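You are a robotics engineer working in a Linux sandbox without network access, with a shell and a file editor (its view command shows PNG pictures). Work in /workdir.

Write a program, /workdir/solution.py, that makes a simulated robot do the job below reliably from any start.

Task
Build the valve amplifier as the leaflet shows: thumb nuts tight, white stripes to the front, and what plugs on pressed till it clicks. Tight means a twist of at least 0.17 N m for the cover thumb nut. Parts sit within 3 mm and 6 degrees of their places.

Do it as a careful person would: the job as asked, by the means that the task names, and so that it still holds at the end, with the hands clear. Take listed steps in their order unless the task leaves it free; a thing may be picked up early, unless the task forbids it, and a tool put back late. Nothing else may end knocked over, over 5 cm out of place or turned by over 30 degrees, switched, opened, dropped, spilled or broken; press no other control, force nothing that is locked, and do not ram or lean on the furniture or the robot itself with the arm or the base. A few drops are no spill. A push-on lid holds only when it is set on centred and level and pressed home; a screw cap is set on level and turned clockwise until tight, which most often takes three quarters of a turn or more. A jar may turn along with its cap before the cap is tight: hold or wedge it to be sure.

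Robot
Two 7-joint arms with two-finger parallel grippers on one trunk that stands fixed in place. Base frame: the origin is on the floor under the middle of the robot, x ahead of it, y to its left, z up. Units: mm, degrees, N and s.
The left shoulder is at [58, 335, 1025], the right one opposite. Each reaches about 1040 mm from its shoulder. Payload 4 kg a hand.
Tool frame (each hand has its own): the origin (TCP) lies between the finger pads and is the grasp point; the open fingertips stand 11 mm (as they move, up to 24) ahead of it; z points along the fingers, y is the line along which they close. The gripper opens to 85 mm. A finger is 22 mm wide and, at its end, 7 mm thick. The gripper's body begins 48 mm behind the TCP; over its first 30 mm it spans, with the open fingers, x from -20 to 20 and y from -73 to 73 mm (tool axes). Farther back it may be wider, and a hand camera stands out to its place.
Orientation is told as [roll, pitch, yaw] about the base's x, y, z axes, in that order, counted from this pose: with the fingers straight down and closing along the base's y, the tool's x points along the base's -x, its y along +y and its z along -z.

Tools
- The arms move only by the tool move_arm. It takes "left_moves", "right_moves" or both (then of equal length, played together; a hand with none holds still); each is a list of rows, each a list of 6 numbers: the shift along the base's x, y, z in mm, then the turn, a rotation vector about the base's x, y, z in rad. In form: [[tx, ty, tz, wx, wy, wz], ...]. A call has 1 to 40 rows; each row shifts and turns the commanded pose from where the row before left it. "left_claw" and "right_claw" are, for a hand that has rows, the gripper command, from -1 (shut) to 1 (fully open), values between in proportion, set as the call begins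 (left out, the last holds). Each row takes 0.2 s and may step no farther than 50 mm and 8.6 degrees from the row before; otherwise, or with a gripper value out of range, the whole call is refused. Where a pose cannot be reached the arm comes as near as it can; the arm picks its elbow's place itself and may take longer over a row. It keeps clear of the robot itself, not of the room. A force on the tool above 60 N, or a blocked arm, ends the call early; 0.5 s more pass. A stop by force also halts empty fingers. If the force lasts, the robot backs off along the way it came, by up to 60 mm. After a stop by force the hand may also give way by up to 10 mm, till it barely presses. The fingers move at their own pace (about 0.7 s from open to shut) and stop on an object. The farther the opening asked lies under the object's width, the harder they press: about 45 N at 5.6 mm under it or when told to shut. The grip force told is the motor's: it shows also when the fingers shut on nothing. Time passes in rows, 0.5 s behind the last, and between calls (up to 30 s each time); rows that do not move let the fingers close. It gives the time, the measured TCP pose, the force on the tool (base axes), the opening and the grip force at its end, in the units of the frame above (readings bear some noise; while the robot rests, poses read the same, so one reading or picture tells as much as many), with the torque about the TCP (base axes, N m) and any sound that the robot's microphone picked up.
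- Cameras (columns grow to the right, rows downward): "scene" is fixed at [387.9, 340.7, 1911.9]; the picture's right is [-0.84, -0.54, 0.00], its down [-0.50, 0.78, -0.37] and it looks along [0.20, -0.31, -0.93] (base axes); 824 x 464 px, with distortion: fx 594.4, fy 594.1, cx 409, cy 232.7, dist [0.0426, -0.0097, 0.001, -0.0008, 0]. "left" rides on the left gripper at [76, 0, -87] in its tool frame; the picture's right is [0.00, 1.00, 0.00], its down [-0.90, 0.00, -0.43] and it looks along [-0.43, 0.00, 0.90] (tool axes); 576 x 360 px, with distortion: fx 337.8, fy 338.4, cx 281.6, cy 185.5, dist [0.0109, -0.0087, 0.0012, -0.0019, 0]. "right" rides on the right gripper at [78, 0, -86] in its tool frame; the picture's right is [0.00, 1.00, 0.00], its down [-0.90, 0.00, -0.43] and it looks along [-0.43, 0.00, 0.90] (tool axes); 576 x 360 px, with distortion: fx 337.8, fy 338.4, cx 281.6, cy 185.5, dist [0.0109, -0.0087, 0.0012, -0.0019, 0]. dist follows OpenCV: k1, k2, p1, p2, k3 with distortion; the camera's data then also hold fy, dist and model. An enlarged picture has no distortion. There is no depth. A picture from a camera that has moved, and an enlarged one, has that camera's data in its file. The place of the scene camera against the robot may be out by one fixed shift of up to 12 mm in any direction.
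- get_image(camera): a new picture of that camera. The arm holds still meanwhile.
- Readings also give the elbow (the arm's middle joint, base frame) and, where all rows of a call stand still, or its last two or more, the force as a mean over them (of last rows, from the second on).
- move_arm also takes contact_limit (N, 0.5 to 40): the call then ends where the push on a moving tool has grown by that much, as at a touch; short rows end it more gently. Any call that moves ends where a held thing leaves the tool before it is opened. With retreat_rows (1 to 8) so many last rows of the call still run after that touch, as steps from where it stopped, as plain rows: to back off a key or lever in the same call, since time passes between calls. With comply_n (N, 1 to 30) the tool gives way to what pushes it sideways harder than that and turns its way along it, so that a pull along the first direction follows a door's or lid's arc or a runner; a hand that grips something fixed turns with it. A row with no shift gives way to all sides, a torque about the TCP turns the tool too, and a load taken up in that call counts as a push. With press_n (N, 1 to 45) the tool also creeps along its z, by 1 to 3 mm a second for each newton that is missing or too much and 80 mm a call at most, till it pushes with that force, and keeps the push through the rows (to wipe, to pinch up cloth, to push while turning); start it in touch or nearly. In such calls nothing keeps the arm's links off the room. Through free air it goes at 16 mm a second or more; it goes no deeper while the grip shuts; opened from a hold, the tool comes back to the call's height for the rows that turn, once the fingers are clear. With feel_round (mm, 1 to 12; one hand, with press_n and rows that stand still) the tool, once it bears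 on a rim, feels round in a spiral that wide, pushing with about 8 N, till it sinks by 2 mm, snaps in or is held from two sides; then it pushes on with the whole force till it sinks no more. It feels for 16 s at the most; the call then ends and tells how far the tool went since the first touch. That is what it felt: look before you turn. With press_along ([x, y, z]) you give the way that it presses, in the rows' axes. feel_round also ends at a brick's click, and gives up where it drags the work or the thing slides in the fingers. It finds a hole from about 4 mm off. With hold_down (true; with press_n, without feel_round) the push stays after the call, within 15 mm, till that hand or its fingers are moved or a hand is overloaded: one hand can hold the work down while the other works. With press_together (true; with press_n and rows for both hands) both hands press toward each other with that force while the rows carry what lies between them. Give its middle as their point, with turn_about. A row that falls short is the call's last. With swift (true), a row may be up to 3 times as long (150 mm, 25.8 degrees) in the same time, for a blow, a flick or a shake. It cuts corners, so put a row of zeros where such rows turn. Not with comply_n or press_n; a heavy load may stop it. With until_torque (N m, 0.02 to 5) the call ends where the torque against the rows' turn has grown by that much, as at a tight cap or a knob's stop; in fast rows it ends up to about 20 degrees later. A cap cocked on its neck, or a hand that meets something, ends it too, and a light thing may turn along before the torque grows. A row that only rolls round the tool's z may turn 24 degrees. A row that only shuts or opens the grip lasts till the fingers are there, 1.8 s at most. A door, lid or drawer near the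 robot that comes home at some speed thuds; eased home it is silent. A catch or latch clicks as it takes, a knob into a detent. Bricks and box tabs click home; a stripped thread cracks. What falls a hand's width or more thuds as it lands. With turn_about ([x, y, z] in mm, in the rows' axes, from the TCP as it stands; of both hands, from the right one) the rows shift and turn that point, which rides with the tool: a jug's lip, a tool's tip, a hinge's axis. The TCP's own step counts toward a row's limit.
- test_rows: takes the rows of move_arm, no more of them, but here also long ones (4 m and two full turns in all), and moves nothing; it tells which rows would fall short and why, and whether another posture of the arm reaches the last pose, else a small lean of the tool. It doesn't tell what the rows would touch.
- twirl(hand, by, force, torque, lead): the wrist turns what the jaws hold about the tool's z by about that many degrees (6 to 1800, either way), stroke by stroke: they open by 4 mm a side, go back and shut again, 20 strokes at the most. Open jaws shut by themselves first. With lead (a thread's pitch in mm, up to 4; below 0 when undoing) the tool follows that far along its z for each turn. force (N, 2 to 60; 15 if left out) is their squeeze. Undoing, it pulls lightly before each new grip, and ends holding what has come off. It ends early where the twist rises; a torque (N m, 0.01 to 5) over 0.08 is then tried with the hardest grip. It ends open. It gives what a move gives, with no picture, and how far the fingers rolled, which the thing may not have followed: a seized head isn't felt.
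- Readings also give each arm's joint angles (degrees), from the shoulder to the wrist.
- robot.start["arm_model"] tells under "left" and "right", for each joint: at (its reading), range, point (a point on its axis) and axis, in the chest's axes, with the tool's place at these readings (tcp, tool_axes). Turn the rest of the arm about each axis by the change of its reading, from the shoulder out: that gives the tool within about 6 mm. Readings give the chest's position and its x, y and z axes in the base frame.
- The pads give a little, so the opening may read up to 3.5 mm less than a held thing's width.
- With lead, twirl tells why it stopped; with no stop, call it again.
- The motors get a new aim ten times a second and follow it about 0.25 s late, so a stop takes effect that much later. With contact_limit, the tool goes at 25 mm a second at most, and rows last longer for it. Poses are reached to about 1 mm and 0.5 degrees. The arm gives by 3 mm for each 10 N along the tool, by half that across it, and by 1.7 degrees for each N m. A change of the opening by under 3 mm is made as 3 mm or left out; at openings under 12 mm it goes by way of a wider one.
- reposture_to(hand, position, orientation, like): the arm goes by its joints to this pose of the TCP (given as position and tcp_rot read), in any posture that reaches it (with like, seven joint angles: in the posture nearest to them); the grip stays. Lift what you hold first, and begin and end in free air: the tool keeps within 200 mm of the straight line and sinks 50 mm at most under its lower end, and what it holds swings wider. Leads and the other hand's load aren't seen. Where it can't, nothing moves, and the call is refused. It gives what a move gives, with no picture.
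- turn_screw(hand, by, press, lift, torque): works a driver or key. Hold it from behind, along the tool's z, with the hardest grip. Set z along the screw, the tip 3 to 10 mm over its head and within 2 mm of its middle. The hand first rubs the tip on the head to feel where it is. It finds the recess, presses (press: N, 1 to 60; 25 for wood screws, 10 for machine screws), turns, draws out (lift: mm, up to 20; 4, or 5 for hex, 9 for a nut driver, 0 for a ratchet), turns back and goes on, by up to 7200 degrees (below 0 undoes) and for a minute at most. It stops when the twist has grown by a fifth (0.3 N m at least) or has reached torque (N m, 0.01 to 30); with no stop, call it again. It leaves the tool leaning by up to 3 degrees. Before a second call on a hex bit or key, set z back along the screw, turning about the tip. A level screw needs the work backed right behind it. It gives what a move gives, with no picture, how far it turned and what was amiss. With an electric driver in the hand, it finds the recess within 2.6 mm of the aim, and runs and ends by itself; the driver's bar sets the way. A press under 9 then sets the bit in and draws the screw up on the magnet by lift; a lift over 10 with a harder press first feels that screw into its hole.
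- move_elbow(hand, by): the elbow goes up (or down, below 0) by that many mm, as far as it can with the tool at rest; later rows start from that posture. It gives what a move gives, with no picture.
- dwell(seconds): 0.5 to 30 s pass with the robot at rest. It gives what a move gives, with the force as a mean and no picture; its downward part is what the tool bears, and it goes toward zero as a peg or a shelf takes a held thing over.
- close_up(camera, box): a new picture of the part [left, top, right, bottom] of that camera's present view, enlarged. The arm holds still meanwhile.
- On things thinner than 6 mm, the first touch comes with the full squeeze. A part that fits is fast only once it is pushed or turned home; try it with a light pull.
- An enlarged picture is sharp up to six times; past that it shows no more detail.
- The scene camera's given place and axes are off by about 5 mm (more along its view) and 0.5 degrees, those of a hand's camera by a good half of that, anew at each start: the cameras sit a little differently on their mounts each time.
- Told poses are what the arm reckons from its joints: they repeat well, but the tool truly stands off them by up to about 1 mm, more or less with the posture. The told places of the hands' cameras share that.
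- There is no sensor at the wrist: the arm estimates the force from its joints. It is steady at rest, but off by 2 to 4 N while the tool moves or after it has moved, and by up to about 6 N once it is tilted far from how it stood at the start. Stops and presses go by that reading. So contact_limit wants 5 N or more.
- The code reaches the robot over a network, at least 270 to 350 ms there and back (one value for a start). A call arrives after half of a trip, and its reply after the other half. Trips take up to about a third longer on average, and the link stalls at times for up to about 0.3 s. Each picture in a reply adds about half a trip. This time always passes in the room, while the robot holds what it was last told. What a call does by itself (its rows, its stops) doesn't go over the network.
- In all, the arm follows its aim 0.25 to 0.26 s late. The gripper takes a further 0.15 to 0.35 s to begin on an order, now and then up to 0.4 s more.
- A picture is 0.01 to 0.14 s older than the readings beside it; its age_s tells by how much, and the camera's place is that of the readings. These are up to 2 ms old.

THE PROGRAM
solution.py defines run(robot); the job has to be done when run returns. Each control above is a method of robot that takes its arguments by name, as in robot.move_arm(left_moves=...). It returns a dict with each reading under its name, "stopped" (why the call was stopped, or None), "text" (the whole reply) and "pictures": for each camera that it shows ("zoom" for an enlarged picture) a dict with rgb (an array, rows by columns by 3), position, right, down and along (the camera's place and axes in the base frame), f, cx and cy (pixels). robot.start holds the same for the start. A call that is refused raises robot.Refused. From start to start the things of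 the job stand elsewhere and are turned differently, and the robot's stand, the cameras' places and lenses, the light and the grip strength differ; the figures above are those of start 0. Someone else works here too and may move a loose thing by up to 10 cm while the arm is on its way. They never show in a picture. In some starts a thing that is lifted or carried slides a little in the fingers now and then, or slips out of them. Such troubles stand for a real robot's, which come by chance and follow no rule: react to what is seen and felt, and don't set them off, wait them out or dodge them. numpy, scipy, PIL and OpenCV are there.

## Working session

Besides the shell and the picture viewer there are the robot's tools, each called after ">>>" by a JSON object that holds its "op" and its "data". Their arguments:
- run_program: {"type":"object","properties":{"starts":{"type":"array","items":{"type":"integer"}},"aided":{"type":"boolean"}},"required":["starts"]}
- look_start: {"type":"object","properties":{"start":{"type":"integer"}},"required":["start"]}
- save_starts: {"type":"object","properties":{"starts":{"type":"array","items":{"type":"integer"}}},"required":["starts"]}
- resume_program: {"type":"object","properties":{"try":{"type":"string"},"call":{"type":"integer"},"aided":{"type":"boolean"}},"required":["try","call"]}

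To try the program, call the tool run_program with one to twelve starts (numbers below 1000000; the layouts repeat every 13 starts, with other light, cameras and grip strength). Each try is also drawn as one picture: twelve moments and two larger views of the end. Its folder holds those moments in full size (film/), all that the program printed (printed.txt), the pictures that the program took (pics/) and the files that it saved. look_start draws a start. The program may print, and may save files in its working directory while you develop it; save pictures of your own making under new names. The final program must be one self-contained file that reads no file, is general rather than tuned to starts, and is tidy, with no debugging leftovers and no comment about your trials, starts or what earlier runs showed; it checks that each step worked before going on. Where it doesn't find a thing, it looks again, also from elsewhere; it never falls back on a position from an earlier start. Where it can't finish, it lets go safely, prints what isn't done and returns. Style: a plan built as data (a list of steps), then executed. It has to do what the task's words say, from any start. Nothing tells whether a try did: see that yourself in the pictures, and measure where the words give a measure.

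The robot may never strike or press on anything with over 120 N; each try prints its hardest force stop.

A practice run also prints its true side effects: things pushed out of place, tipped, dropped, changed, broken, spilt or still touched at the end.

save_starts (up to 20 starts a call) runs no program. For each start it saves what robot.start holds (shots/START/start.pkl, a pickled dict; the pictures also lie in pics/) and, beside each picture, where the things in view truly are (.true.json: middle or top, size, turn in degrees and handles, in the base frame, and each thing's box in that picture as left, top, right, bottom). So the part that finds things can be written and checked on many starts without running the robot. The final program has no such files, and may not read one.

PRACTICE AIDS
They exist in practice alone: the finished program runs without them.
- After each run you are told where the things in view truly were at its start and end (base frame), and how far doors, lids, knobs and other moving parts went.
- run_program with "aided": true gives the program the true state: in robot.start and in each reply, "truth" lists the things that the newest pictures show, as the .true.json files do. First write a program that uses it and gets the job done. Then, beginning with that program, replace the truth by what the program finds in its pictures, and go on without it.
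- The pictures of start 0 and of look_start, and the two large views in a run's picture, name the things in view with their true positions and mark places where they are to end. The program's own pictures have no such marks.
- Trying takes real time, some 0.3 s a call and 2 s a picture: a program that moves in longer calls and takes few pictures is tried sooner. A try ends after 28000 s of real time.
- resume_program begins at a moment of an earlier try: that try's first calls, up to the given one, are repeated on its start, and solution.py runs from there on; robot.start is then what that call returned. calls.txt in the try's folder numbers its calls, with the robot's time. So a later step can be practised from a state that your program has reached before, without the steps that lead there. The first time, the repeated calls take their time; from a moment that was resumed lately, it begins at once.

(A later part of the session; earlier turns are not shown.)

```bash
cd /workdir; cat src/57_plan.py src/52_room.py src/90_dev.py build.sh final.sh
```

```text
# ---------------------------------------------------------------------------
# Planning: with which hand and grasp, and by way of which resting places
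# ---------------------------------------------------------------------------

AZIMUTHS = np.array([turn(Z, yaw) for yaw in range(0, 360, 15)])
TILTS = (0, 10, 20, 30, 38, 45, 52, 60, 75, 90, 105, 120, 135, 150, 165, 180)
MARGINS = {1.5: 12.0, 3: 5.0, 5: 1.5, 9: 0.0}  # free room around the hand, and what it costs to have no more
MOVE_COST = 10.0
HALF_OPEN = 40


@dataclass(eq=False)
class Holds:
    """Ways to hold a thing: the tool's pose in its frame, its width between the fingers, and a cost."""
    poses: np.ndarray
    widths: np.ndarray
    costs: np.ndarray


def fingers_at(height, depth, tilt, width):
    """The tool's pose with the middle of its fingertips at this height, and this far past a thing's axis."""
    return tool_pose((depth * np.sign(tilt), 0, height), 0, tilt) @ shift(0, 0, -fingertip(width))


@functools.lru_cache(maxsize=None)
def holds_of(kind):
    """The holds across a part's axis that have a good line of contact and keep the rest of the hand off it."""
    shape, found = kind.shape.plain, []
    axis = np.outer(np.arange(shape.low[2], shape.high[2], 0.5) + 0.25, Z)
    radii = 5000 - shape.trace(5000 * Y, unit(axis - 5000 * Y))[0]
    length, lowest = shape.high[2], 2.5 + (0 if kind.plug else shape.low[2])
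    for tilt in sorted({sign * tilt for tilt in TILTS for sign in (1, -1)} - {-180}):
        sine, cosine = np.abs([np.sin(np.radians(tilt)), np.cos(np.radians(tilt))])
        deepest = min(12 * sine, kind.radius - 1.7 - 11 * cosine)  # a lying thing has the ground behind it
        depths = [deepest, deepest - 2.2, deepest - 4.4] if sine > 0.45 else [6 * sine]
        for depth, height in itertools.product(depths, np.arange(lowest, length, 6.0 if length > 30 else 2.0)):
            spots = apply(inverse(fingers_at(height, depth, tilt, 0) @ shift(0, 0, fingertip(0))), axis)
            inset = np.minimum(11 - np.abs(spots[:, 0]), 19 - np.abs(spots[:, 2] + 19))
            covered = radii * (inset > 0.5)
            width, touching = round(2 * covered.max()), covered > covered.max() - 0.7
            contact, T = 0.5 * touching.sum(), fingers_at(height, depth, tilt, width)
            bare_pins = kind.plug and width < 1.6 * kind.radius
            if width > 5 and not bare_pins and contact >= min(0.28 * length, 12) and inset[touching].max() > 2.2:
                if shape.gap(apply(T, gripper_points(width + 3))).min() > -0.2:
                    shallow = max(5 - inset[touching].max(), 0)
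                    found.append((T, width, 5 * (1 - min(contact / min(length, 22), 1)) + shallow + 4 * (width < 10)))
    return Holds(*map(np.array, zip(*found)))


def opening_for(width, margin):
    return int(width + 2 * min(margin + 1, 8))


@functools.lru_cache(maxsize=None)
def closing_points(width, opening):
    """Points on the hand as it closes from an opening to a width."""
    closed = gripper_points(width)
    return np.vstack([gripper_points(opening), closed[closed[:, 2] > fingertip(width) - 4]])


def margins(tools, widths, terrain):
    """The free room around the hand at each of these poses; 0 where there is too little."""
    free = np.zeros(len(tools))
    for width in np.unique(widths):
        left = np.flatnonzero(widths == width)
        for margin in MARGINS:
            points = closing_points(int(width), opening_for(width, margin))
            for some in (points[::9], points):
                left = left[~terrain.depth(carried(tools[left], some), margin).any(1)]
            free[left] = margin
    return free


@dataclass(eq=False)
class Place:
    """Where a thing is or may go: its pose, and what takes it there (the chassis, a ring, or just the ground)."""
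    pose: np.ndarray
    holder: Body = None
    entry: float = 0.0
    gate: float = 5.0
    home: float = 0.0


class Access:
    """What it costs to hold a thing at a place, by hand, hold and azimuth."""

    def __init__(self, hands, kind, holds, place, terrain, steepest=61):
        self.place, self.frame = place, place.pose
        if 45 < lean(place.pose) < 135 and kind.shape is not COVER:  # a round thing on its side: begin with level jaws
            self.frame = place.pose @ turn(Z, heading(place.pose[2, :2]))
        self.tools = shift(place.home * Z) @ self.frame @ AZIMUTHS @ holds.poses[:, None]
        tilt = np.degrees(np.arccos(np.clip(-self.tools[..., 2, 2], -1, 1)))
        slope = np.degrees(np.arcsin(np.minimum(np.abs(self.tools[..., 2, 1]), 1)))
        across = np.abs(self.tools[..., :3, 1] @ place.pose[:3, :2]).max(-1)
        hold, azimuth = np.nonzero((tilt < steepest) & (slope < 25) & ((across > 0.999) | (kind.shape is not COVER)))
        self.margins = np.zeros(tilt.shape)
        self.margins[hold, azimuth] = margins(self.tools[hold, azimuth], holds.widths[hold], terrain)
        free = self.margins > 0
        cost = np.interp(self.margins, list(MARGINS), list(MARGINS.values())) + (tilt / 25) ** 2 + (slope / 12) ** 2
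        self.costs = np.full((len(hands), *tilt.shape), np.inf)
        for costs, hand in zip(self.costs, hands) if free.any() else ():
            ease = hand.arm.postures(shift(50 * Z) @ self.tools[free])[1].max((0, 2))
            costs[free] = np.where(ease > 8, (cost + holds.costs[:, None] / 2)[free] + np.maximum(28 - ease, 0) / 4, np.inf)
        self.least = self.costs.min(2)

    def step_cost(self, other):
        return (self.least + other.least).min() + MOVE_COST


@dataclass(eq=False)
class Move:
    """One pick and place."""
    cost: float
    thing: Thing
    hand: Hand
    grasp: np.ndarray  # the tool's pose in the thing's frame
    width: int
    margin: float  # free room at the pick
    place: Place
    goal: np.ndarray  # the thing's pose there


NO_MOVE = Move(np.inf, *[None] * 7)


class Planner:
    def __init__(self, scene, hands):
        self.scene, self.hands = scene, hands

    def resting_places(self, thing, terrain):
        """Empty rings for a plug, and roomy spots on the mat to stand it or lay it on."""
        scene, kind = self.scene, thing.kind
        holders = [other for other in scene.things if other.shape is (RING if kind.plug else FUSE_STAND)]
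        others = [other for other in scene.things if other is not thing and other.kind.seats and other.upright]
        upright = [Place(holder.pose @ kind.standing(), holder, -kind.shape.low[2]) for holder in holders
                   if kind.shape.low[2] < 0 and all(distance(holder.pose, other.pose) > 30 for other in others)]
        bare = (terrain.things == 0) & (scene.off_mat < 25)
        room = np.minimum(CELL * ndimage.distance_transform_edt(bare), 75) * (scene.off_mat < -kind.shape.radius)
        merit = (room > kind.shape.radius + 6) * (room - 0.04 * np.linalg.norm(MAP_PLACES - [550, 0], axis=2) + 100)
        lying = []
        for count in range(6):
            if merit.max() > 0:
                spot = MAP_PLACES.reshape(-1, 2)[merit.argmax()]
                merit[np.linalg.norm(MAP_PLACES - spot, axis=2) < 110] = 0
                ground = shift(*spot, scene.ground.max())
                upright += [Place(ground)] * int(kind.shape.low[2] == 0)
                lying += [Place(ground @ kind.lying(yaw)) for yaw in range(0, 360, 90) if count < 3]
        return upright, lying

    def best_move(self, thing, holds, source, target, period):
        """The cheapest move between two accesses, with the arm's whole way tried out. It may cost no end."""
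        turns = 15 * np.subtract.outer(*[np.arange(len(AZIMUTHS))] * 2)
        costs = source.costs[..., None] + target.costs[:, :, None] + np.where(turns % period, np.inf, 0)
        for hand, cost in zip(self.hands, costs):
            to_pick = np.einsum("haij,ij->ha", source.tools[..., :3, :3], hand.aim[:3, :3])[..., None]
            to_place = np.einsum("haij,hbij->hab", source.tools[..., :3, :3], target.tools[..., :3, :3])
            cost += sum(np.arccos(np.clip((trace_ - 1) / 2, -1, 1)) for trace_ in (to_pick, to_place)) / 2 + hand.parked
        best = NO_MOVE
        for _ in range(10):
            number, hold, pick, put = np.unravel_index(costs.argmin(), costs.shape)
            cost, hand = costs[number, hold, pick, put], self.hands[number]
            if cost >= best.cost:
                break
            near = [np.arange(i - 1, i + 2) % len(AZIMUTHS) for i in (pick, put)]
            costs[number][np.ix_(np.arange(len(holds.poses)), *near)] += 4
            costs[number, hold, pick, put] = np.inf
            tools = source.tools[hold, pick], target.tools[hold, put]
            cost += hand.strain(*tools)
            if cost < best.cost:
                grasp = inverse(thing.pose) @ tools[0]
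                goal = shift(-target.place.home * Z) @ tools[1] @ inverse(grasp)
                best = Move(cost, thing, hand, grasp, int(holds.widths[hold]), source.margins[hold, pick], target.place, goal)
        return best

    def clearing_move(self, thing):
        """A move that takes a neighbour out of the way of a thing that can hardly be gripped."""
        def difficulty(absent, moved=()):
            terrain = self.scene.terrain(thing, *absent, extra=moved)
            return Access(self.hands, thing.kind, holds_of(thing.kind), Place(thing.pose), terrain).least.min()

        near = sorted((other for other in self.scene.things if other.kind.seats and not other.mounted and other is not thing),
                      key=lambda other: np.linalg.norm(other.middle - thing.middle))[:5]
        enough = min(difficulty(near) + 6, difficulty([]) - 3)
        for other in reversed(list(near)):
            if difficulty([one for one in near if one is not other]) < enough:
                near.remove(other)
        if difficulty(near) >= enough:
            return NO_MOVE
        moves = (self.next_move(other, None, lambda T: difficulty(near, [Body(other.shape, T)]) < enough + 2) for other in near)
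        return min(moves, key=lambda move: move.cost, default=NO_MOVE)

    def next_move(self, thing, seat, allowed=lambda T: True):
        """The first move of the cheapest way by which a thing gets to a seat, or (with no seat) just aside."""
        kind, holds, terrain = thing.kind, holds_of(thing.kind), self.scene.terrain(thing)

        def access(place, steepest=61):
            return Access(self.hands, kind, holds, place, terrain, steepest)

        def onward(start, ways):
            return min((start.step_cost(rest) + cost for rest, cost in ways.items()), default=np.inf)

        source, best = access(Place(thing.pose)), NO_MOVE
        if source.least.min() == np.inf:
            return best
        ends = {access(seat, 41 if kind.striped else 61): 0} if seat else {}
        if seat and (thing.upright or not kind.striped):
            best = self.best_move(thing, holds, source, *ends, kind.period if thing.shape is kind.shape else 15)
        if best.cost < 22:
            return best
        upright, lying = ([place for place in places if allowed(place.pose)] for places in self.resting_places(thing, terrain))
        ways = {rest: onward(rest, ends) if seat else 0 for rest in map(access, upright)}
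        if min(onward(source, ways) - 20, best.cost) > 28:
            after = ways if kind.striped else ways | ends
            ways = ways | {rest: onward(rest, after) if seat else 25 for rest in map(access, lying)}
        if thing.upright:
            ways = {rest: cost for rest, cost in ways.items() if distance(rest.place.pose, thing.pose) > 30}
        for rest in sorted(ways, key=lambda rest: source.step_cost(rest) + ways[rest])[:3]:
            if source.step_cost(rest) + ways[rest] < best.cost + MOVE_COST:
                move = self.best_move(thing, holds, source, rest, 15)
                best = min(best, replace(move, cost=move.cost + ways[rest]), key=lambda move: move.cost)
        return best

    def way_down(self, hand, thing, grasp, width):
        """The resting place on which the hand can best set down what it holds, and the thing's pose there."""
        terrain = self.scene.terrain(thing)
        holds = Holds(grasp[None], np.array([width]), np.zeros(1))
        options = [(access.costs[0, 0, k] + 10 * (lean(place.pose) > 45) + angle_between(hand.aim, tool) / 30, place, tool)
                   for places in self.resting_places(thing, terrain) for place in places
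                   for access in [Access([hand], thing.kind, holds, place, terrain)] for k, tool in enumerate(access.tools[0])]
        cost, place, tool = min(options, key=lambda option: option[0], default=(np.inf, None, None))
        return (place, tool @ inverse(grasp)) if cost < np.inf else None

    def strokes(self, nut, seat):
        """How to turn a nut in long strokes: the hand, its pose on the nut at no yaw, the first yaw, and the sweep."""
        terrain, options = self.scene.terrain(nut), []
        for hand, tilt in itertools.product(self.hands, (0, -8, -15, -22, -30, -38)):
            hold = fingers_at(4 + 11 * abs(np.sin(np.radians(tilt))), -3 * np.sin(np.radians(tilt)), tilt, 24)
            middle = heading(hand.arm.shoulder - seat[:3, 3])
            tools = np.array([shift(seat[:3, 3]) @ turn(Z, middle + yaw) @ hold for yaw in range(-150, 151, 10)])
            free = ~terrain.depth(carried(tools, closing_points(24, HALF_OPEN)), 3).any(1)
            postures, ease = hand.arm.postures([raised(tools[15], 40)])
            ease = ease.ravel() - np.abs(postures.reshape(-1, 7)[:, 6]) / 10
            ends = []
            for way in (range(15, -1, -1), range(15, 31)):
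                joints, reached = postures.reshape(-1, 7)[ease.argmax()], 15
                for index in way:
                    joints, least = hand.arm.follow(joints, [tools[index]])
                    if least < 12 or not free[index]:
                        break
                    reached = index
                ends.append(10 * (reached - 15))
            options.append((ends[1] - ends[0] + tilt, hand, hold, middle + ends[1], ends[1] - ends[0]))
        best = max(options, key=lambda option: option[0])
        if best[4] < 30:
            raise Trouble("a thumb nut is out of reach")
        return best[1:]


# ---------------------------------------------------------------------------
# Free room: a height map of what stands on the table, and paths over it
# ---------------------------------------------------------------------------

CELL = 2.0
MAP_CORNER = np.array([300.0, -760.0])
MAP_SIZE = np.array([400, 760])
MAP_PLACES = MAP_CORNER + CELL * np.stack(np.indices(MAP_SIZE), -1)


def cells(points):
    index = np.clip(np.rint((points[..., :2] - MAP_CORNER) / CELL), 0, MAP_SIZE - 1).astype(np.intp)
    return index[..., 0], index[..., 1]


def disc(radius):
    reach = int(radius / CELL)
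    return (np.hypot(*(np.indices((2 * reach + 1,) * 2) - reach)) <= radius / CELL).astype(np.uint8)


class Terrain:
    def __init__(self, ground, bodies=()):
        self.ground, self.maps = ground, {}
        self.things = np.zeros(MAP_SIZE, np.float32)
        for body in bodies:
            points = apply(body.pose, body.shape.skin(1.3)[0])
            np.maximum.at(self.things, cells(points), points[:, 2].astype(np.float32))

    def grown(self, margin):
        if margin not in self.maps:
            self.maps[margin] = np.maximum(cv2.dilate(self.things, disc(margin)) + 0.6 * margin, self.ground + 1)
        return self.maps[margin]

    def depth(self, points, margin):
        """How far each point reaches into the ground, or into the margin around things."""
        return np.maximum(self.grown(margin)[cells(points)] - points[..., 2], 0)

    def headroom(self, poses, load):
        """How far each pose has to rise to take the load well over everything."""
        return self.depth(carried(poses, load) - 8 * Z, 12).max(1)

    def arch(self, A, B, load, long_way=False):
        """Rows from A to B in an arch that takes the load over everything."""
        line = np.array([A, *blend(A, B, long_way, step=8, step_angle=2.5)])
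        floor = line[:, 2, 3] + self.headroom(line, load)
        floor[1:-1] = np.maximum(floor[1:-1], ndimage.maximum_filter1d(floor * (floor > line[:, 2, 3]), 5)[1:-1])
        line[:, 2, 3] = upper_hull(floor)
        corners = [[A, line[0]], line, [line[-1], B]]
        return [T for leg in corners if len(leg) > 2 or distance(*leg) > 1 or leg is line for T in thin_out(leg)]


def upper_hull(heights):
    """The lowest curve over these heights that has no dip."""
    index = np.arange(len(heights))
    corners = [0]
    while corners[-1] < index[-1]:
        last = corners[-1]
        corners.append(last + 1 + int(np.argmax((heights[last + 1:] - heights[last]) / (index[last + 1:] - last))))
    return np.interp(index, corners, heights[corners])


def thin_out(line):
    """As few rows as follow this dense line of poses."""
    dense = [line[0]] + [T for A, B in zip(line, line[1:]) for T in blend(A, B, step=8, step_angle=1.4)]
    rows, last = [], dense[0]
    for here, after in zip(dense[1:], dense[2:]):
        if distance(last, after) > 47 or angle_between(last, after) > 8.4:
            rows.append(last := here)
    return rows + [dense[-1]]


# DEV ONLY
import os, pickle, time, traceback
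np.set_printoptions(precision=1, suppress=True, linewidth=400)
DEV = dict(job=None, calls=0, views=0, t=0.0, cpu=time.process_time(), file=None, only=None)
def log(*a):
    line = f"[{DEV['calls']} v{DEV['views']} {DEV['t']:.0f}s] " + ' '.join(str(x).replace('\n', '') for x in a)
    if DEV['job'] is None: print(line); return
    if DEV['file'] is None: DEV['file'] = open('log.txt', 'w')
    DEV['file'].write(line + '\n'); DEV['file'].flush()
def note(link, name, arguments, reply):
    DEV['calls'] += 1; DEV['t'] = reply.get('time', DEV['t'])
    if 'truth' in reply: DEV['truth'] = reply['truth']
    heard = [l for l in reply['text'].splitlines() if l.startswith('heard')]
    if reply.get('stopped') or heard or name == 'reposture_to' or 'press_n' in arguments:
        n = 'left' if 'left_moves' in arguments or arguments.get('hand') == 'left' else 'right'
        extra = [l for l in reply['text'].splitlines() if not l.startswith(('left', 'right', 'time', 'chest', 'truth', 'heard', 'stop'))]
        log('  call', name, {k: v for k, v in arguments.items() if 'moves' not in k and k not in ('like', 'position', 'orientation')}, str(reply.get('stopped'))[:110], heard, reply.get(n + '_force'), reply.get(n + '_width'), str(extra)[:200])
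def moved(h, poses, reply, options):
    extra = [l for l in reply['text'].splitlines() if not l.startswith(('left_', 'right_', 'time', 'chest', 'truth', 'heard', 'stop', 'left joints', 'right joints'))]
    log('    mv', h.name[0], len(poses) - 1, {k[-5:]: round(v, 2) if isinstance(v, float) else v for k, v in options.items()}, 'at', h.pose[:3, 3], 'err', h.pose[:3, 3] - poses[-1][:3, 3], round(angle_between(h.pose, poses[-1]), 1),
        'F', h.reading('force'), 'Mz', h.reading('wrist_torque')[2], 'w', h.width, 'q', h.joints.round().astype(int), str(extra)[:200] if extra else '')
def freeze(job):
    S = job.scene
    tup = lambda t: (t.kind.name, t.pose, t.mounted, t.shape is t.kind.shape)
    return dict(hands=[(h.told_mount, h.mount, h.balance, h.aim, h.parked) for h in job.hands], chassis=S and S.chassis.pose, things=S and [tup(t) for t in S.things],
                load=job.load and (tup(job.load.thing), job.load.grasp, job.load.width))
def keep(hand, view):
    DEV['views'] += 1
    job = DEV['job']
    if job is None: return
    os.makedirs('v', exist_ok=True)
    pickle.dump(dict(call=DEV['calls'], hand=hand.name, jpg=cv2.imencode('.webp', np.clip(view.rgb, 0, 255).astype('u1'), [cv2.IMWRITE_WEBP_QUALITY, 96])[1], told=view.told, pose=view.pose, f=view.f, centre=view.centre,
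                     tool=view.hands[0].pose, width=view.width, truth=DEV.get('truth'), **freeze(job)), open(f"v/{DEV['views']}.pkl", 'wb'))
def checkpoint(job, plan):
    log('== done; next:', plan[0].name if plan else None, 'cpu', round(time.process_time() - DEV['cpu']))
    S = job.scene
    if not os.path.exists('scene.pkl'):
        pickle.dump(({k: v for k, v in S.__dict__.items() if isinstance(v, np.ndarray)}, S.mat.shape.boxes, S.mat.pose, S.table.shape.boxes, S.table.pose), open('scene.pkl', 'wb'))
    pickle.dump(dict(left=len(plan), **freeze(job)), open(f"cp{DEV['calls']}.pkl", 'wb'))
def thaw(folder, state):
    S = Scene.__new__(Scene); arrays, mb, mp, tb, tp = pickle.load(open(folder + '/scene.pkl', 'rb')); S.__dict__.update(arrays)
    S.mat, S.table, S.chassis = Body(Shape(boxes=mb), mp), Body(Shape(boxes=tb), tp), Body(CHASSIS, state['chassis'])
    S.things = [Thing(KINDS[n].shape if read else KINDS[n].shape.plain, T, KINDS[n], m) for n, T, m, read in state['things']]
    return S
def begin(job, plan):
    DEV['job'] = job
    import builtins
    plain = builtins.print
    globals()['print'] = lambda *a: (log('PRINT', *a), plain(*a) if not str(a[0]).startswith('done') else None)
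    cfg = eval(open('/workdir/cfg.txt').read()); cfg = cfg.get(int(os.getcwd().split('start')[-1]), cfg)
    if cfg.get('resume') and job.link.robot.start['time'] > 1:
        folder, call = cfg['resume']; state = pickle.load(open(f'{folder}/cp{call}.pkl', 'rb'))
        job.scene = thaw(folder, state); job.planner = Planner(job.scene, job.hands); DEV['calls'] += call
        for h, x in zip(job.hands, state['hands']): h.told_mount, h.mount, h.balance, h.aim, h.parked = x
        plan = plan[len(plan) - state['left']:]
    if cfg.get('only'): plan = [s for s in plan if s.name.startswith('find') or any(k in s.name for k in cfg['only'])]
    if cfg.get('steps'): plan = plan[:cfg['steps']]
    return plan
#!/bin/bash
# build.sh [extra file]: concatenates src (and an experiment) into solution.py
cd /workdir; cat src/*.py $@ > solution.py; python3 -m py_compile solution.py && wc -l solution.py
#!/bin/bash
# the final program: without the dev file and the dev lines
cd /workdir; cat $(ls src/*.py | grep -v 90_dev) | grep -v '#DEV$' > solution.py; python3 -m py_compile solution.py && wc -l solution.py
```

```bash
cd /workdir; cut -c1-260 runs/018_start1/log.txt | sed -n 1,200p | tail -n 110
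```

```text
[3 v0 4s]     mv l 3 {'_claw': -0.06} at [ 500.   231.1 1125.5] err [-0.3  0.5  0.4] 0.3 F [-0.7  1.4  0.2] Mz -0.07 w 40.5 q [-10   9 -30  86  10  70 159] 
[6 v2 11s]     mv l 25 {'_claw': -0.06} at [ 585.2  228.4 1230. ] err [ 0.2 -1.   1.1] 0.1 F [0.  0.1 0. ] Mz -0.09 w 40.5 q [ 11  18  -5  55   7  87 -14] 
[9 v4 14s]     mv r 3 {'_claw': -0.06} at [ 499.9 -230.4 1125.4] err [-0.3  0.3  0.3] 0.1 F [-0.5  0.  -0.3] Mz 0.08 w 40.5 q [-21  10 -44  86  14  71 155] 
[12 v6 21s]     mv r 25 {'_claw': -0.06} at [ 585.3 -227.5 1229.4] err [0.3 1.7 0.5] 0.2 F [-0.9 -0.7 -0.9] Mz 0.1 w 40.5 q [  5  18 -14  55  11  87 -16] 
[15 v9 21s] fingers left 1.0 [ 3.9 -2.3 -1.1] [1. 1. 1.]
[16 v10 21s] fingers right 0.98 [ 1.7 -1.5 -0.5] [1. 1. 1.]
[16 v10 21s] survey [699.9 -20.7 811.6] -90.11047971272507 []
[16 v10 21s] PRINT done: find the chassis and the parts
[16 v10 21s] == done; next: put on capacitor 1 cpu 25
[16 v10 21s] plan capacitor [735.6 194.2 800.2] left 1.4 margin 9.0 w 30 tilts 20 20 to [762.   31.2 823.6] 0 True
[17 v10 56s]     mv l 10 {} at [ 400.1  500.8 1079.7] err [ 0.1  0.8 -0.3] 0.1 F [ 0.4 -0.6 -0.1] Mz -0.04 w 40.5 q [-21   3  11  98  -6  71  34] 
[18 v10 60s]     mv r 13 {'_claw': 0.41} at [581.6 194.  934. ] err [ 0.3 -1.9  1.1] 0.3 F [-0.4  0.2 -2.4] Mz -0.03 w 60.5 q [ 62  50   1  70  60  50 -98] 
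[19 v11 60s] review capacitor 0 [735.6 194.2 800.2] [-1.   0.2 -0. ] 0.93 151 4.1
[19 v11 60s] review power valve 0 [735.4 264.2 809.1] [-0.8 -0.1  0. ] 0.63 42 1.9
[19 v11 60s] stripe 136 10 0.0
[19 v11 60s] plan capacitor [734.5 194.4 800.1] left 2.6 margin 9.0 w 30 tilts 20 20 to [762.   31.2 823.6] 0 True
[20 v11 67s]     mv r 19 {} at [ 399.7 -498.5 1078.3] err [-0.3  1.5 -1.7] 0.5 F [ 0.  -1.1 -0.7] Mz 0.1 w 60.5 q [-13   3  18  99  -6  70  33] 
[21 v11 71s]     mv l 14 {'_claw': 0.08} at [729.5 195.3 873.9] err [ 0.9  0.8 -0.3] 0.3 F [0.2 1.4 1.2] Mz -0.08 w 46.2 q [ 16  46   5  72   0  42 -12] 
[22 v12 71s] review capacitor 0 [734.5 194.4 800.1] [ 0.3 -0.6  0.4] 1.0 116 3.3
[22 v12 71s] review power valve 0 [734.6 264.1 809.1] [-0.6 -2.  -0. ] 0.45 25 1.7
[22 v12 71s] searched [('power valve', array([735., 264., 809.]), 0)]
[22 v12 71s] stripe 0 0 0.0
[23 v12 73s]     mv l 1 {} at [729.2 194.8 873.6] err [0.6 1.3 0.5] 0.1 F [0.5 1.4 0.1] Mz -0.14 w 46.2 q [ 18  46   7  73   0  42 -16] 
[24 v12 76s]     mv l 5 {'limit': 9} at [728.7 194.8 831.8] err [ 0.1  1.3 -0.1] 0.1 F [0.2 1.3 1.1] Mz 0.1 w 46.2 q [ 18  49   7  75   0  36 -16] 
[25 v13 76s] at grasp 0.99 145 2.6 [-0.  -0.   0.4  0.  -0.1 -0. ] hand off [-0.4 -0.5  0.6]
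[26 v13 78s]     mv l 1 {'_claw': -1.0} at [728.6 194.9 832.2] err [0.2 1.  0.6] 0.1 F [-0.1  1.3  1.2] Mz 0.07 w 29.6 q [ 18  49   7  75   0  36 -16] 
[27 v13 80s]     mv l 2 {} at [728.8 194.2 853.9] err [0.4 0.3 0.3] 0.1 F [-0.4  0.7 -0.8] Mz -0.02 w 29.6 q [ 18  48   7  74   0  39 -16] 
[28 v13 82s]     mv l 7 {} at [757.2  34.5 903.8] err [ 0.7  0.2 -1.2] 0.2 F [0.1 0.2 0.6] Mz 0.11 w 29.6 q [20 56 -5 47  1 58  8] 
[29 v14 82s] chassis 0.69 91 [-0.1 -0.   0.2  0.  -0.   0. ]
[29 v14 82s] held 0.91 134 [[ 0.1  0.1 -0.2] [ 0.4 -0.1 -0. ]] 0.91 133 [[ 0.1  0.1 -0.4] [ 0.3 -0.1 -0.1]]
[29 v14 82s] line up [ 0.2 -0.4 26.6] 0.5 0.5
[30 v14 84s]     mv l 3 {'limit': 9} at [756.2  35.  894.5] err [-0.3  0.8  0.2] 0.2 F [ 0.6  1.1 -0.3] Mz 0.04 w 29.6 q [20 56 -4 49  2 56  8] 
[31 v15 84s] chassis 0.7 84 [-0.2 -0.2 -0.3  0.   0.   0. ]
[31 v15 84s] held 0.92 135 [[ 0.   0.  -0.1] [ 0.1  0.  -0. ]] 0.47 68 [[-5.5  0.2 12.1] [-0.1  4.9  0.1]]
[31 v15 84s] line up [-0.5 -0.1 16.3] 0.2 0.58
[32 v15 86s]     mv l 2 {'limit': 9} at [756.2  34.9 894.9] err [-0.1  0.9  0.9] 0.3 F [ 0.8  1.7 -0.8] Mz -0.08 w 29.6 q [20 56 -4 49  2 56  7] 
[33 v15 89s]     mv l 9 {'limit': 7} at [756.8  34.6 881.4] err [0.5 0.6 4.9] 0.3 F [-2.3  0.8  5.2] Mz 0.12 w 29.6 q [20 56 -4 50  2 54  7] 
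[33 v15 89s] lowered 3.4
[34 v15 92s]     mv l 9 {'limit': 40} at [757.4  33.8 880.8] err [ 1.1 -0.2 22.3] 0.9 F [-8.9  3.5 22. ] Mz 0.09 w 29.6 q [20 56 -4 51  2 52  7] 
[35 v15 93s]     mv l 1 {} at [757.3  33.9 880.9] err [ 1.  -0.1 16.4] 1.0 F [-5.9  2.  16.7] Mz 0.08 w 29.6 q [20 56 -4 51  2 52  7] 
[36 v15 94s]     mv l 1 {} at [757.5  33.8 881.2] err [ 0.2 -0.1 -4.1] 0.2 F [-3.9  1.  11.7] Mz 0.12 w 29.6 q [20 56 -4 51  2 52  7] 
[37 v15 95s]     mv l 1 {} at [757.5  34.  881.2] err [ 0.   0.2 -2.9] 0.0 F [-2.6  0.3  9.2] Mz 0.12 w 29.6 q [20 56 -4 51  2 52  7] 
[38 v15 98s]     mv l 10 {} at [758.2  33.4 880.3] err [ 0.7 -0.6 18.1] 0.5 F [-9.4  3.7 27.4] Mz 0.04 w 29.6 q [20 56 -4 52  2 51  7] 
[39 v15 99s]     mv l 1 {} at [758.2  33.6 880.4] err [ 0.7 -0.4 10.6] 0.5 F [-5.4  1.6 19. ] Mz 0.05 w 29.6 q [20 56 -4 52  2 52  7] 
[40 v15 100s]     mv l 1 {} at [758.2  33.7 881. ] err [ 0.   0.1 -4.5] 0.2 F [-2.9  0.3 14.1] Mz 0.04 w 29.6 q [20 56 -4 52  2 52  7] 
[41 v15 101s]     mv l 1 {} at [758.2  33.7 881.1] err [ 0.   0.  -3.5] 0.1 F [-1.4 -0.4 10. ] Mz 0.04 w 29.6 q [20 56 -4 51  2 52  7] 
[42 v15 102s]     mv l 1 {} at [758.3  33.5 881.2] err [ 0.1 -0.2 -2.3] 0.3 F [-1.7  0.1  8.6] Mz 0.02 w 29.6 q [20 56 -4 51  2 52  7] 
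[43 v15 103s]     mv l 1 {} at [758.2  33.6 881.2] err [-0.1  0.1 -2. ] 0.2 F [ 0.1 -1.2  6.2] Mz 0.06 w 29.6 q [20 56 -4 51  2 52  7] 
[44 v15 105s]     mv l 1 {'_claw': 0.08} at [758.2  33.6 881.2] err [0. 0. 0.] 0.0 F [-0.3 -0.1 -0.1] Mz 0.06 w 45.9 q [20 56 -4 51  2 52  7] 
[45 v15 106s]     mv l 2 {} at [756.1  35.7 916.5] err [-2.1  2.1 -7.5] 1.1 F [0.8 0.4 1.2] Mz -0.1 w 45.9 q [20 55 -4 47  2 59  8] 
[45 v15 106s] plan capacitor [761.7  31.  849.6] left 1.3 margin 9.0 w 30 tilts 20 20 to [761.7  31.  823.6] 0 True
[46 v15 111s]     mv l 9 {'_claw': 0.41} at [611.2  10.1 981.1] err [-1.8  1.8 -6.6] 0.7 F [ 1.9  1.2 -0.8] Mz -0.11 w 59.8 q [ 79  41  53  95  11  25 -86] 
[47 v16 111s] review capacitor 0 [761.7  31.  849.6] [-0.6 -0.8  1.2] 0.94 162 3.8
[47 v16 111s] stripe 163 10 0.0
[47 v16 111s] plan capacitor [761.   30.2 850.8] left 1.7 margin 9.0 w 30 tilts 20 20 to [761.7  31.  823.6] 0 True
[48 v16 116s]     mv l 8 {'_claw': 0.08} at [755.6  32.6 924.7] err [ 0.2  0.9 -0.3] 0.5 F [-0.3  0.1  0.3] Mz 0.13 w 45.9 q [ 25  55   3  44   1  62 -10] 
[49 v17 116s] review ring 0 [735.5 194.2 769.1] [-0.6 -0.6 -0. ] 0.72 63 1.8
[49 v17 116s] review capacitor 1 [761.   30.2 850.8] [ 0.4  0.3 -0.8] 0.89 96 2.5
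[49 v17 116s] stripe 0 0 0.0
[50 v17 118s]     mv l 1 {} at [756.1  32.9 924.3] err [ 0.2  0.7 -0.2] 0.3 F [0.7 1.  0.9] Mz 0.0 w 45.9 q [25 55  2 45  0 61 -9] 
[51 v17 120s]     mv l 5 {'limit': 9} at [756.6  32.8 881.4] err [ 0.7  0.6 -0.1] 0.2 F [-0.3  0.3  1.6] Mz 0.19 w 45.9 q [25 56  2 49  1 55 -9] 
[52 v18 120s] at grasp 0.97 141 1.9 [ 0.1 -0.2  0.1 -0.2 -0.7  0. ] hand off [0.5 0.3 0.1]
[53 v18 123s]     mv l 1 {'_claw': -1.0} at [756.7  32.7 882. ] err [0.7 1.  0.4] 0.0 F [-0.2  0.4  1.8] Mz 0.17 w 29.9 q [25 56  2 49  1 55 -9] 
[54 v18 124s]     mv l 2 {} at [756.2  32.8 904.1] err [0.2 1.1 0.5] 0.0 F [ 0.4  0.5 -1.3] Mz -0.08 w 29.9 q [25 55  2 47  1 58 -9] 
[55 v18 126s]     mv l 2 {} at [756.8  33.3 905.5] err [ 0.5  0.9 -0.3] 0.3 F [-0.1  0.2 -1.5] Mz -0.03 w 29.9 q [25 56  3 46  1 59 -9] 
[56 v19 126s] chassis 0.67 120 [ 0.2 -0.1  0.3  0.1 -0.1  0. ]
[56 v19 126s] held 0.94 136 [[ 0.2 -0.  -0.2] [-0.6 -0.1 -0. ]] 0.89 128 [[ 0.3  0.  -0.4] [-0.5 -0.2 -0. ]]
[56 v19 126s] line up [-0.1  0.8 26.1] 0.8 0.95
[57 v19 128s]     mv l 3 {'limit': 9} at [757.1  33.9 895.7] err [0.6 1.4 0.4] 0.1 F [-0.5  0.6 -0.5] Mz 0.25 w 29.9 q [25 56  2 48  1 57 -9] 
[58 v20 128s] chassis 0.62 94 [ 0.   0.2 -0.2  0.  -0.  -0.1]
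[58 v20 128s] held 0.94 137 [[-0.1 -0.2 -0. ] [-0.3  0.1 -0. ]] 0.94 137 [[-0.  -0.1 -0.4] [-0.2  0.2  0. ]]
[58 v20 128s] line up [ 0.5  0.6 15.9] 0.3 0.79
[59 v20 130s]     mv l 2 {'limit': 9} at [756.5  33.4 895. ] err [-0.   0.8 -0.2] 0.2 F [-0.7  0.6 -0.2] Mz 0.15 w 29.9 q [25 56  2 47  0 57 -9] 
[60 v20 132s]     mv l 9 {'limit': 7} at [756.8  33.1 882. ] err [0.3 0.5 4.3] 0.2 F [-1.5  1.7  3.5] Mz -0.02 w 29.6 q [25 57  2 49  0 55 -9] 
[60 v20 132s] lowered 2.8
[61 v20 135s]     mv l 9 {'limit': 40} at [757.3  33.3 881.6] err [ 0.8  0.7 21.9] 0.7 F [-7.4  4.6 22. ] Mz -0.02 w 29.6 q [25 56  2 50  0 54 -9] 
[62 v20 136s]     mv l 1 {} at [757.5  33.1 881.6] err [ 1.   0.5 15.9] 0.6 F [-5.   3.5 15.6] Mz -0.02 w 29.6 q [25 56  2 50  0 54 -9] 
[63 v20 138s]     mv l 1 {} at [757.6  33.2 881.7] err [ 0.1  0.1 -4. ] 0.1 F [-3.1  2.7 11.3] Mz -0.04 w 29.6 q [25 56  2 49  0 54 -9] 
[64 v20 139s]     mv l 1 {} at [757.6  33.2 881.7] err [ 0.   0.  -2.8] 0.1 F [-1.7  2.   8. ] Mz -0.01 w 29.6 q [25 56  2 49  0 54 -9] 
[65 v20 142s]     mv l 10 {} at [758.7  33.1 881. ] err [ 1.1 -0.1 18.3] 0.6 F [-7.8  4.9 26.7] Mz -0.03 w 29.6 q [25 56  2 50  0 53 -9] 
[66 v20 143s]     mv l 1 {} at [758.6  33.  881.3] err [ 1.  -0.2 11.2] 0.5 F [-4.   3.8 18.8] Mz -0.03 w 29.6 q [25 56  2 50  0 54 -9] 
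[67 v20 144s]     mv l 1 {} at [758.7  33.1 881.4] err [ 0.1  0.1 -4.9] 0.2 F [-3.5  2.9 14.9] Mz -0.04 w 29.6 q [25 56  2 50  0 54 -9] 
[68 v20 145s]     mv l 1 {} at [758.5  33.  881.4] err [-0.2 -0.1 -3.9] 0.1 F [-1.   2.4 10.5] Mz -0.04 w 29.6 q [25 56  2 50  0 54 -9] 
[69 v20 146s]     mv l 1 {} at [758.7  33.3 882. ] err [ 0.2  0.3 -1.9] 0.2 F [-0.4  1.5  7.6] Mz -0.07 w 29.6 q [25 56  2 49  0 54 -9] 
[70 v20 147s]     mv l 1 {} at [758.7  33.3 882.1] err [ 0.   0.  -1.6] 0.1 F [0.1 1.2 6.2] Mz -0.06 w 29.6 q [25 56  2 49  0 54 -9] 
[71 v20 149s]     mv l 1 {'_claw': 0.08} at [758.6  33.4 882.2] err [-0.1  0.1  0.1] 0.0 F [-0.3  1.1  0. ] Mz -0.07 w 45.9 q [25 56  2 49  0 54 -9] 
[72 v20 151s]     mv l 2 {} at [756.3  34.1 916.5] err [-2.4  0.8 -8. ] 0.8 F [ 0.3  1.5 -0.8] Mz 0.01 w 45.9 q [24 55  2 45  0 60 -8] 
[72 v20 151s] PRINT stopped, because a capacitor could not be put on. Not done: put on capacitor 1
[73 v20 155s]     mv l 16 {} at [ 397.4  500.2 1073.2] err [-2.6  0.2 -6.8] 0.5 F [ 0.1 -0.6 -0.2] Mz 0.1 w 45.9 q [-18   3  13  99  -6  70  33] 
```

```bash
cd /workdir; cut -c1-250 runs/018_start4/log.txt | sed -n '9,200p'
```

```text
[16 v10 19s] == done; next: put on cover 1 cpu 56
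[16 v10 19s] plan cover [ 801.  -250.   785.4] right 9.7 margin 9.0 w 56 tilts 30 30 to [761.4  97.4 811.5] 0 True
[17 v10 55s]     mv l 9 {} at [ 400.2  500.  1080.1] err [0.2 0.  0.1] 0.4 F [ 0.1 -1.1 -1.2] Mz -0.06 w 40.1 q [-46   4 -16  97  -4  70  31] 
[18 v10 58s]     mv r 12 {'_claw': 0.69} at [ 793.5 -253.7  844.2] err [ 0.5 -0.9 -0.1] 0.4 F [ 1.2 -1.9  0.6] Mz 0.1 w 72.5 q [-14  56 -32  72  33  30  -5] 
[19 v11 58s] review cover 0 [ 801.  -250.   785.4] [0.7 0.  0.1] 0.87 115 4.7
[20 v11 60s]     mv r 1 {} at [ 794.4 -252.6  845. ] err [0.6 0.3 0.3] 0.6 F [-1.6 -1.9  1.2] Mz 0.01 w 72.5 q [-13  56 -32  72  33  31  -5] 
[21 v11 63s]     mv r 6 {'limit': 9} at [ 793.9 -252.1  786.4] err [ 0.1  0.8 -0.4] 0.5 F [ 2.2 -3.3  2.3] Mz 0.17 w 72.5 q [-11  60 -28  74  35  24  -7] 
[22 v12 63s] at grasp 0.91 113 4.4 [-0.4  0.2 -0.4  0.2 -0.1 -0.2] hand off [ 0.8 -0.4 -0.1]
[23 v12 65s]     mv r 1 {'_claw': -1.0} at [ 794.  -252.5  787.3] err [ 0.2 -0.5  0.5] 0.2 F [ 1.6 -3.6  2.7] Mz 0.19 w 55.9 q [-11  60 -28  74  35  24  -7] 
[24 v12 67s]     mv r 2 {} at [ 793.2 -252.8  809.2] err [-0.6 -0.8  0.4] 0.1 F [ 0.8 -3.5 -0.5] Mz 0.18 w 55.9 q [-12  58 -29  73  34  26  -6] 
[25 v12 70s]     mv r 10 {} at [753.8  98.  914.1] err [0.2 0.6 0. ] 0.4 F [-0.4 -0.8  0.7] Mz -0.06 w 55.9 q [ 35  64 -14  32  34  64 -48] 
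[26 v13 70s] chassis 0.91 92 [-0.   1.   0.2 -0.  -0.   0. ]
[26 v13 70s] held 0.96 109 [[-0.  -0.1 -0.6] [-0.1 -0.2 -0.1]] 0.93 108 [[-0.5 -0.1 -0.9] [-0.1  0.9 -0.1]]
[26 v13 70s] line up [ 0.4 -0.8 75. ] 0.4 1.04
[27 v13 72s]     mv r 4 {'limit': 9} at [753.7  97.8 887.1] err [ 0.2 -0.6  0.5] 0.3 F [ 2.  -0.9  0.6] Mz -0.11 w 55.9 q [ 35  65 -13  35  35  60 -50] 
[28 v14 72s] chassis 0.96 75 [-0.1  0.3 -0.2 -0.   0.   0.1]
[28 v14 72s] held 0.9 104 [[-0.  -0.  -0.1] [-0.  -0.  -0. ]] 0.9 105 [[-0.5 -0.  -0.3] [-0.   1.1 -0. ]]
[28 v14 72s] line up [ 0.6 -0.5 49. ] 0.1 0.8
[29 v14 74s]     mv r 2 {'limit': 9} at [753.3  98.5 886.7] err [ 0.1 -0.2  0.3] 0.2 F [ 2.2 -1.3  0.4] Mz -0.11 w 55.9 q [ 35  65 -13  35  35  60 -50] 
[30 v14 78s]     mv r 13 {'limit': 7} at [753.8  98.9 837.5] err [0.6 0.2 3.1] 0.3 F [ 0.  -0.5  5.1] Mz -0.05 w 55.9 q [ 35  67 -11  39  36  54 -53] 
[30 v14 78s] lowered -0.9
[31 v14 80s]     mv r 1 {'_claw': 0.46} at [753.6  98.7 837.3] err [ 0.4 -0.   2.9] 0.2 F [ 0.5 -1.4  2.2] Mz 0.03 w 61.9 q [ 35  67 -11  39  36  54 -53] 
[32 v14 81s]     mv r 3 {} at [752.4  98.6 896.8] err [-0.8 -0.1 -0.6] 0.2 F [-0.8 -0.7 -0.4] Mz 0.04 w 61.9 q [ 35  64 -12  35  34  61 -50] 
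[33 v15 81s] chassis 0.84 225 [ 0.4 -0.4 -0.4 -0.1 -0.  -0.1]
[33 v15 81s] check 0.97 [-0.6 -0.3 -0.9] 0.4 0.1
[33 v15 81s] PRINT done: put on cover 1
[33 v15 81s] == done; next: put on thumb nut 1 cpu 58
[33 v15 81s] plan thumb nut [ 688.9 -235.   768.4] right 8.1 margin 9.0 w 25 tilts 30 30 to [761.6  98.4 860. ] 0 True
[34 v15 87s]     mv r 10 {'_claw': -0.04} at [ 683.5 -244.6  820.3] err [ 0.1 -0.  -0.5] 0.5 F [ 0.2 -1.1  3. ] Mz -0.06 w 40.8 q [-34  65 -59  82  38  40  38] 
[35 v16 87s] review thumb nut 0 [ 688.9 -235.   768.4] [ 0.1 -0.2  0.1] 0.84 43 4.9
[35 v16 87s] review knob 0 [ 724.1 -210.9  770.9] [-6.4 -6.9 -0. ] 0.21 17 -1.4
[35 v16 87s] searched []
[36 v16 88s]     mv r 1 {} at [ 684.7 -245.5  820.5] err [ 1.2 -0.8  0.4] 0.3 F [ 1.  -0.8  2.8] Mz -0.07 w 40.8 q [-34  64 -59  82  38  40  38] 
[37 v16 90s]     mv r 3 {'limit': 9} at [ 684.5 -245.2  790.7] err [ 1.  -0.5 -0.2] 0.3 F [ 1.2 -2.9  3.2] Mz 0.04 w 40.8 q [-33  67 -57  83  39  37  38] 
[38 v17 90s] at grasp 0.86 56 4.9 [ 0.1 -0.2 -0.   0.   0.   0. ] hand off [ 0.1  0.4 -0. ]
[39 v17 93s]     mv r 1 {'_claw': -1.0} at [ 684.6 -246.   791.2] err [ 0.6 -0.9  0.2] 0.3 F [ 0.6 -2.9  2.9] Mz 0.03 w 25.7 q [-33  67 -56  83  39  37  38] 
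[40 v17 94s]     mv r 2 {} at [ 683.9 -245.3  813.3] err [-0.1 -0.2  0.3] 0.3 F [ 0.1 -1.6  1.1] Mz -0.09 w 25.7 q [-33  65 -58  82  38  40  38] 
[41 v17 97s]     mv r 9 {} at [753.9  91.  916.3] err [ 0.   0.3 -0.4] 0.4 F [ 1.4 -3.3 -2.2] Mz 0.17 w 25.7 q [ 16  63 -43  43  37  53   2] 
[42 v18 97s] chassis 1.0 55 [-0.5 -0.5  0.2  0.  -0.   0.1]
[42 v18 97s] held 0.9 58 [[-0.6  0.1 -0.1] [-0.  -0.2 -0. ]] 0.89 68 [[-1.2  0.2  0.9] [-0.   5.   0. ]]
[42 v18 97s] line up [ 1.9  2.1 28.8] 4.8 2.84
[43 v18 99s]     mv r 3 {'limit': 9} at [754.3  89.7 905.4] err [ 0.7 -1.1 -0.5] 0.4 F [ 1.3 -2.8  1.6] Mz 0.03 w 25.7 q [ 19  67 -42  33  36  63   5] 
[44 v19 99s] chassis 1.0 52 [ 0.6 -0.4  0.3  0.  -0.   0.1]
[44 v19 99s] held 0.85 63 [[-0.   0.   0.1] [-0.  -0.1  0. ]] 0.54 48 [[-1.9  0.3  4.6] [-0.  10.1  0. ]]
[44 v19 99s] line up [-0.3 -0.2 14.8] 0.5 0.37
[45 v19 101s]     mv r 2 {'limit': 9} at [753.8  89.9 905.9] err [-0.  -0.5 -0.3] 0.3 F [ 1.6 -2.7  1.1] Mz 0.14 w 25.7 q [ 19  67 -42  33  36  63   6] 
[46 v19 103s]     mv r 7 {'limit': 7} at [754.6  90.5 896.9] err [0.8 0.1 4.7] 0.2 F [ 1.4 -3.   6.1] Mz 0.19 w 25.7 q [ 19  67 -42  34  36  62   5] 
[46 v19 103s] lowered 6.7
[47 v19 105s]     mv r 1 {'_claw': -0.13} at [754.6  90.5 896.8] err [0.8 0.1 4.6] 0.3 F [ 2.2 -2.5  1.8] Mz 0.2 w 37.2 q [ 19  67 -42  34  36  62   5] 
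[48 v19 106s]     mv r 2 {} at [754.1  90.7 921. ] err [0.3 0.3 0.7] 0.1 F [ 0.6 -2.7 -1. ] Mz 0.1 w 37.2 q [ 20  66 -42  31  35  65   6] 
[49 v20 106s] chassis 0.83 100 [ 0.   0.4 -0.2 -0.  -0.   0.3]
[49 v20 106s] check 0.92 [0.3 0.6 7.2] 0.2 0.0
[49 v20 106s] PRINT done: put on thumb nut 1
[49 v20 106s] == done; next: tighten thumb nut 1 cpu 61
[49 v20 106s] strokes left 30 231.2994569377997 140
[50 v20 111s]     mv r 18 {} at [ 399.7 -501.4 1081.2] err [-0.3 -1.4  1.2] 0.1 F [ 0.8 -0.9  2. ] Mz -0.01 w 37.2 q [-68   6 -41  96  -1  70  28] 
[51 v20 116s]     mv l 14 {'_claw': -0.06} at [750.  102.9 931.7] err [-0.7  1.2  0.8] 0.4 F [ 2.7 -0.4 -3.9] Mz -0.04 w 40.1 q [  9  44 -18  71  22  37 -14] 
[52 v21 116s] chassis 0.85 304 [-0.2 -0.6  0.1 -0.  -0.1 -0.5]
[53 v21 118s]     mv l 1 {} at [750.9 100.5 930.1] err [-0.6 -0.1 -1. ] 0.4 F [ 0.4  0.  -1.7] Mz 0.02 w 40.1 q [  9  45 -18  72  22  36 -14] 
[54 v21 121s]     mv l 4 {'limit': 9} at [751.8 100.  896.9] err [ 0.3 -0.6 -0.2] 0.4 F [ 1.2 -1.1 -1.4] Mz 0.04 w 40.1 q [ 10  47 -17  74  23  32 -15] 
[55 v21 124s]     mv l 10 {'swift': True, '_claw': -0.06} at [755.3  87.9 896.9] err [ 0.4 -1.  -0.2] 0.2 F [ 1.  -1.2  0.9] Mz 0.17 w 40.1 q [ 37  67  26  29   6  80 -80] 
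[56 v21 126s]     mv l 1 {'_claw': -1.0} at [754.8  88.9 896.8] err [-0.1 -0.  -0.3] 0.2 F [ 0.8 -1.1  0.2] Mz 0.16 w 25.9 q [ 37  67  26  30   6  79 -79] 
[57 v21 130s]     mv l 7 {'swift': True, 'orque': 0.45} at [761.9 109.2 896.3] err [ 0.6  1.4 -0.4] 0.3 F [-3.3  3.9 -3.4] Mz 0.05 w 25.9 q [ -3  73 -55  25  23  82  73] 
[57 v21 130s] stroke 140 140 0.16 [-0.6 -0.3  0.1] [-3.3  3.9 -3.4] 25.9 None
[58 v21 134s]     mv l 10 {'swift': True, '_claw': -0.06} at [755.4  89.8 896.1] err [ 0.5  0.9 -0.6] 0.2 F [ 0.6 -0.9  1.5] Mz -0.23 w 40.3 q [ 41  69  47  30 -14  80 -73] 
[59 v21 136s]     mv l 1 {'_claw': -1.0} at [755.3  89.3 896.2] err [ 0.4  0.4 -0.5] 0.3 F [ 0.1 -1.2  2. ] Mz -0.13 w 25.9 q [ 41  69  47  30 -14  80 -73] 
[60 v21 140s]     mv l 7 {'swift': True, 'orque': 0.45} at [761.9 108.9 895.8] err [ 0.6  1.1 -0.5] 0.3 F [-0.8  3.2 -2.6] Mz 0.1 w 25.9 q [ -3  73 -54  25  22  82  74] 
[60 v21 140s] stroke 280 140 -0.13 [-0.5 -0.2  0.1] [-0.8  3.2 -2.6] 25.9 None
[61 v21 145s]     mv l 10 {'swift': True, '_claw': -0.06} at [755.1  89.4 895.5] err [ 0.2  0.5 -0.8] 0.3 F [ 1.4 -1.6  1.5] Mz 0.2 w 40.3 q [ 41  69  48  31 -15  79 -73] 
[62 v21 147s]     mv l 1 {'_claw': -1.0} at [754.9  89.2 895.6] err [-0.   0.3 -0.7] 0.4 F [ 1.  -1.3  2. ] Mz 0.19 w 25.7 q [ 41  69  48  31 -15  79 -73] 
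[63 v21 151s]     mv l 7 {'swift': True, 'orque': 0.45} at [761.9 109.3 895. ] err [ 0.6  1.5 -0.9] 0.3 F [-1.3  2.2 -2. ] Mz 0.11 w 25.7 q [ -3  73 -54  25  22  82  74] 
[63 v21 151s] stroke 420 140 0.19 [-0.4 -0.2  0.1] [-1.3  2.2 -2. ] 25.7 None
[64 v21 156s]     mv l 10 {'swift': True, '_claw': -0.06} at [755.2  89.3 895.1] err [ 0.3  0.4 -0.8] 0.2 F [ 0.3 -0.1  0.7] Mz 0.09 w 40.1 q [ 41  69  48  30 -16  80 -73] 
[65 v21 157s]     mv l 1 {'_claw': -1.0} at [755.1  89.  894.8] err [ 0.2  0.1 -1.1] 0.2 F [ 0.5 -0.3  0.8] Mz 0.07 w 25.2 q [ 41  69  48  30 -16  80 -73] 
[66 v21 161s]     mv l 7 {'swift': True, 'orque': 0.45} at [762.1 108.6 894.5] err [ 0.8  0.8 -1. ] 0.2 F [ 0.4  0.4 -2. ] Mz -0.02 w 24.0 q [ -3  73 -54  26  22  82  73] 
[66 v21 161s] stroke 560 140 0.07 [-0.3 -0.3 -0. ] [ 0.4  0.4 -2. ] 24.0 None
[66 v21 161s] PRINT stopped, because a thumb nut did not get tight. Not done: tighten thumb nut 1
[67 v21 163s]   call move_arm {} stopped in row 5 (left hand): the held thing left the tool; the commanded pose is now the measured one [] [-0.9, 0.5, -2.5] 0.0 []
[67 v21 163s]     mv l 13 {} at [660.2 218.5 966.4] err [ 260.2 -281.5 -113.6] 65.6 F [-0.9  0.5 -2.5] Mz -0.02 w 0.0 q [-22  50 -50  64  17  70  47] 
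```

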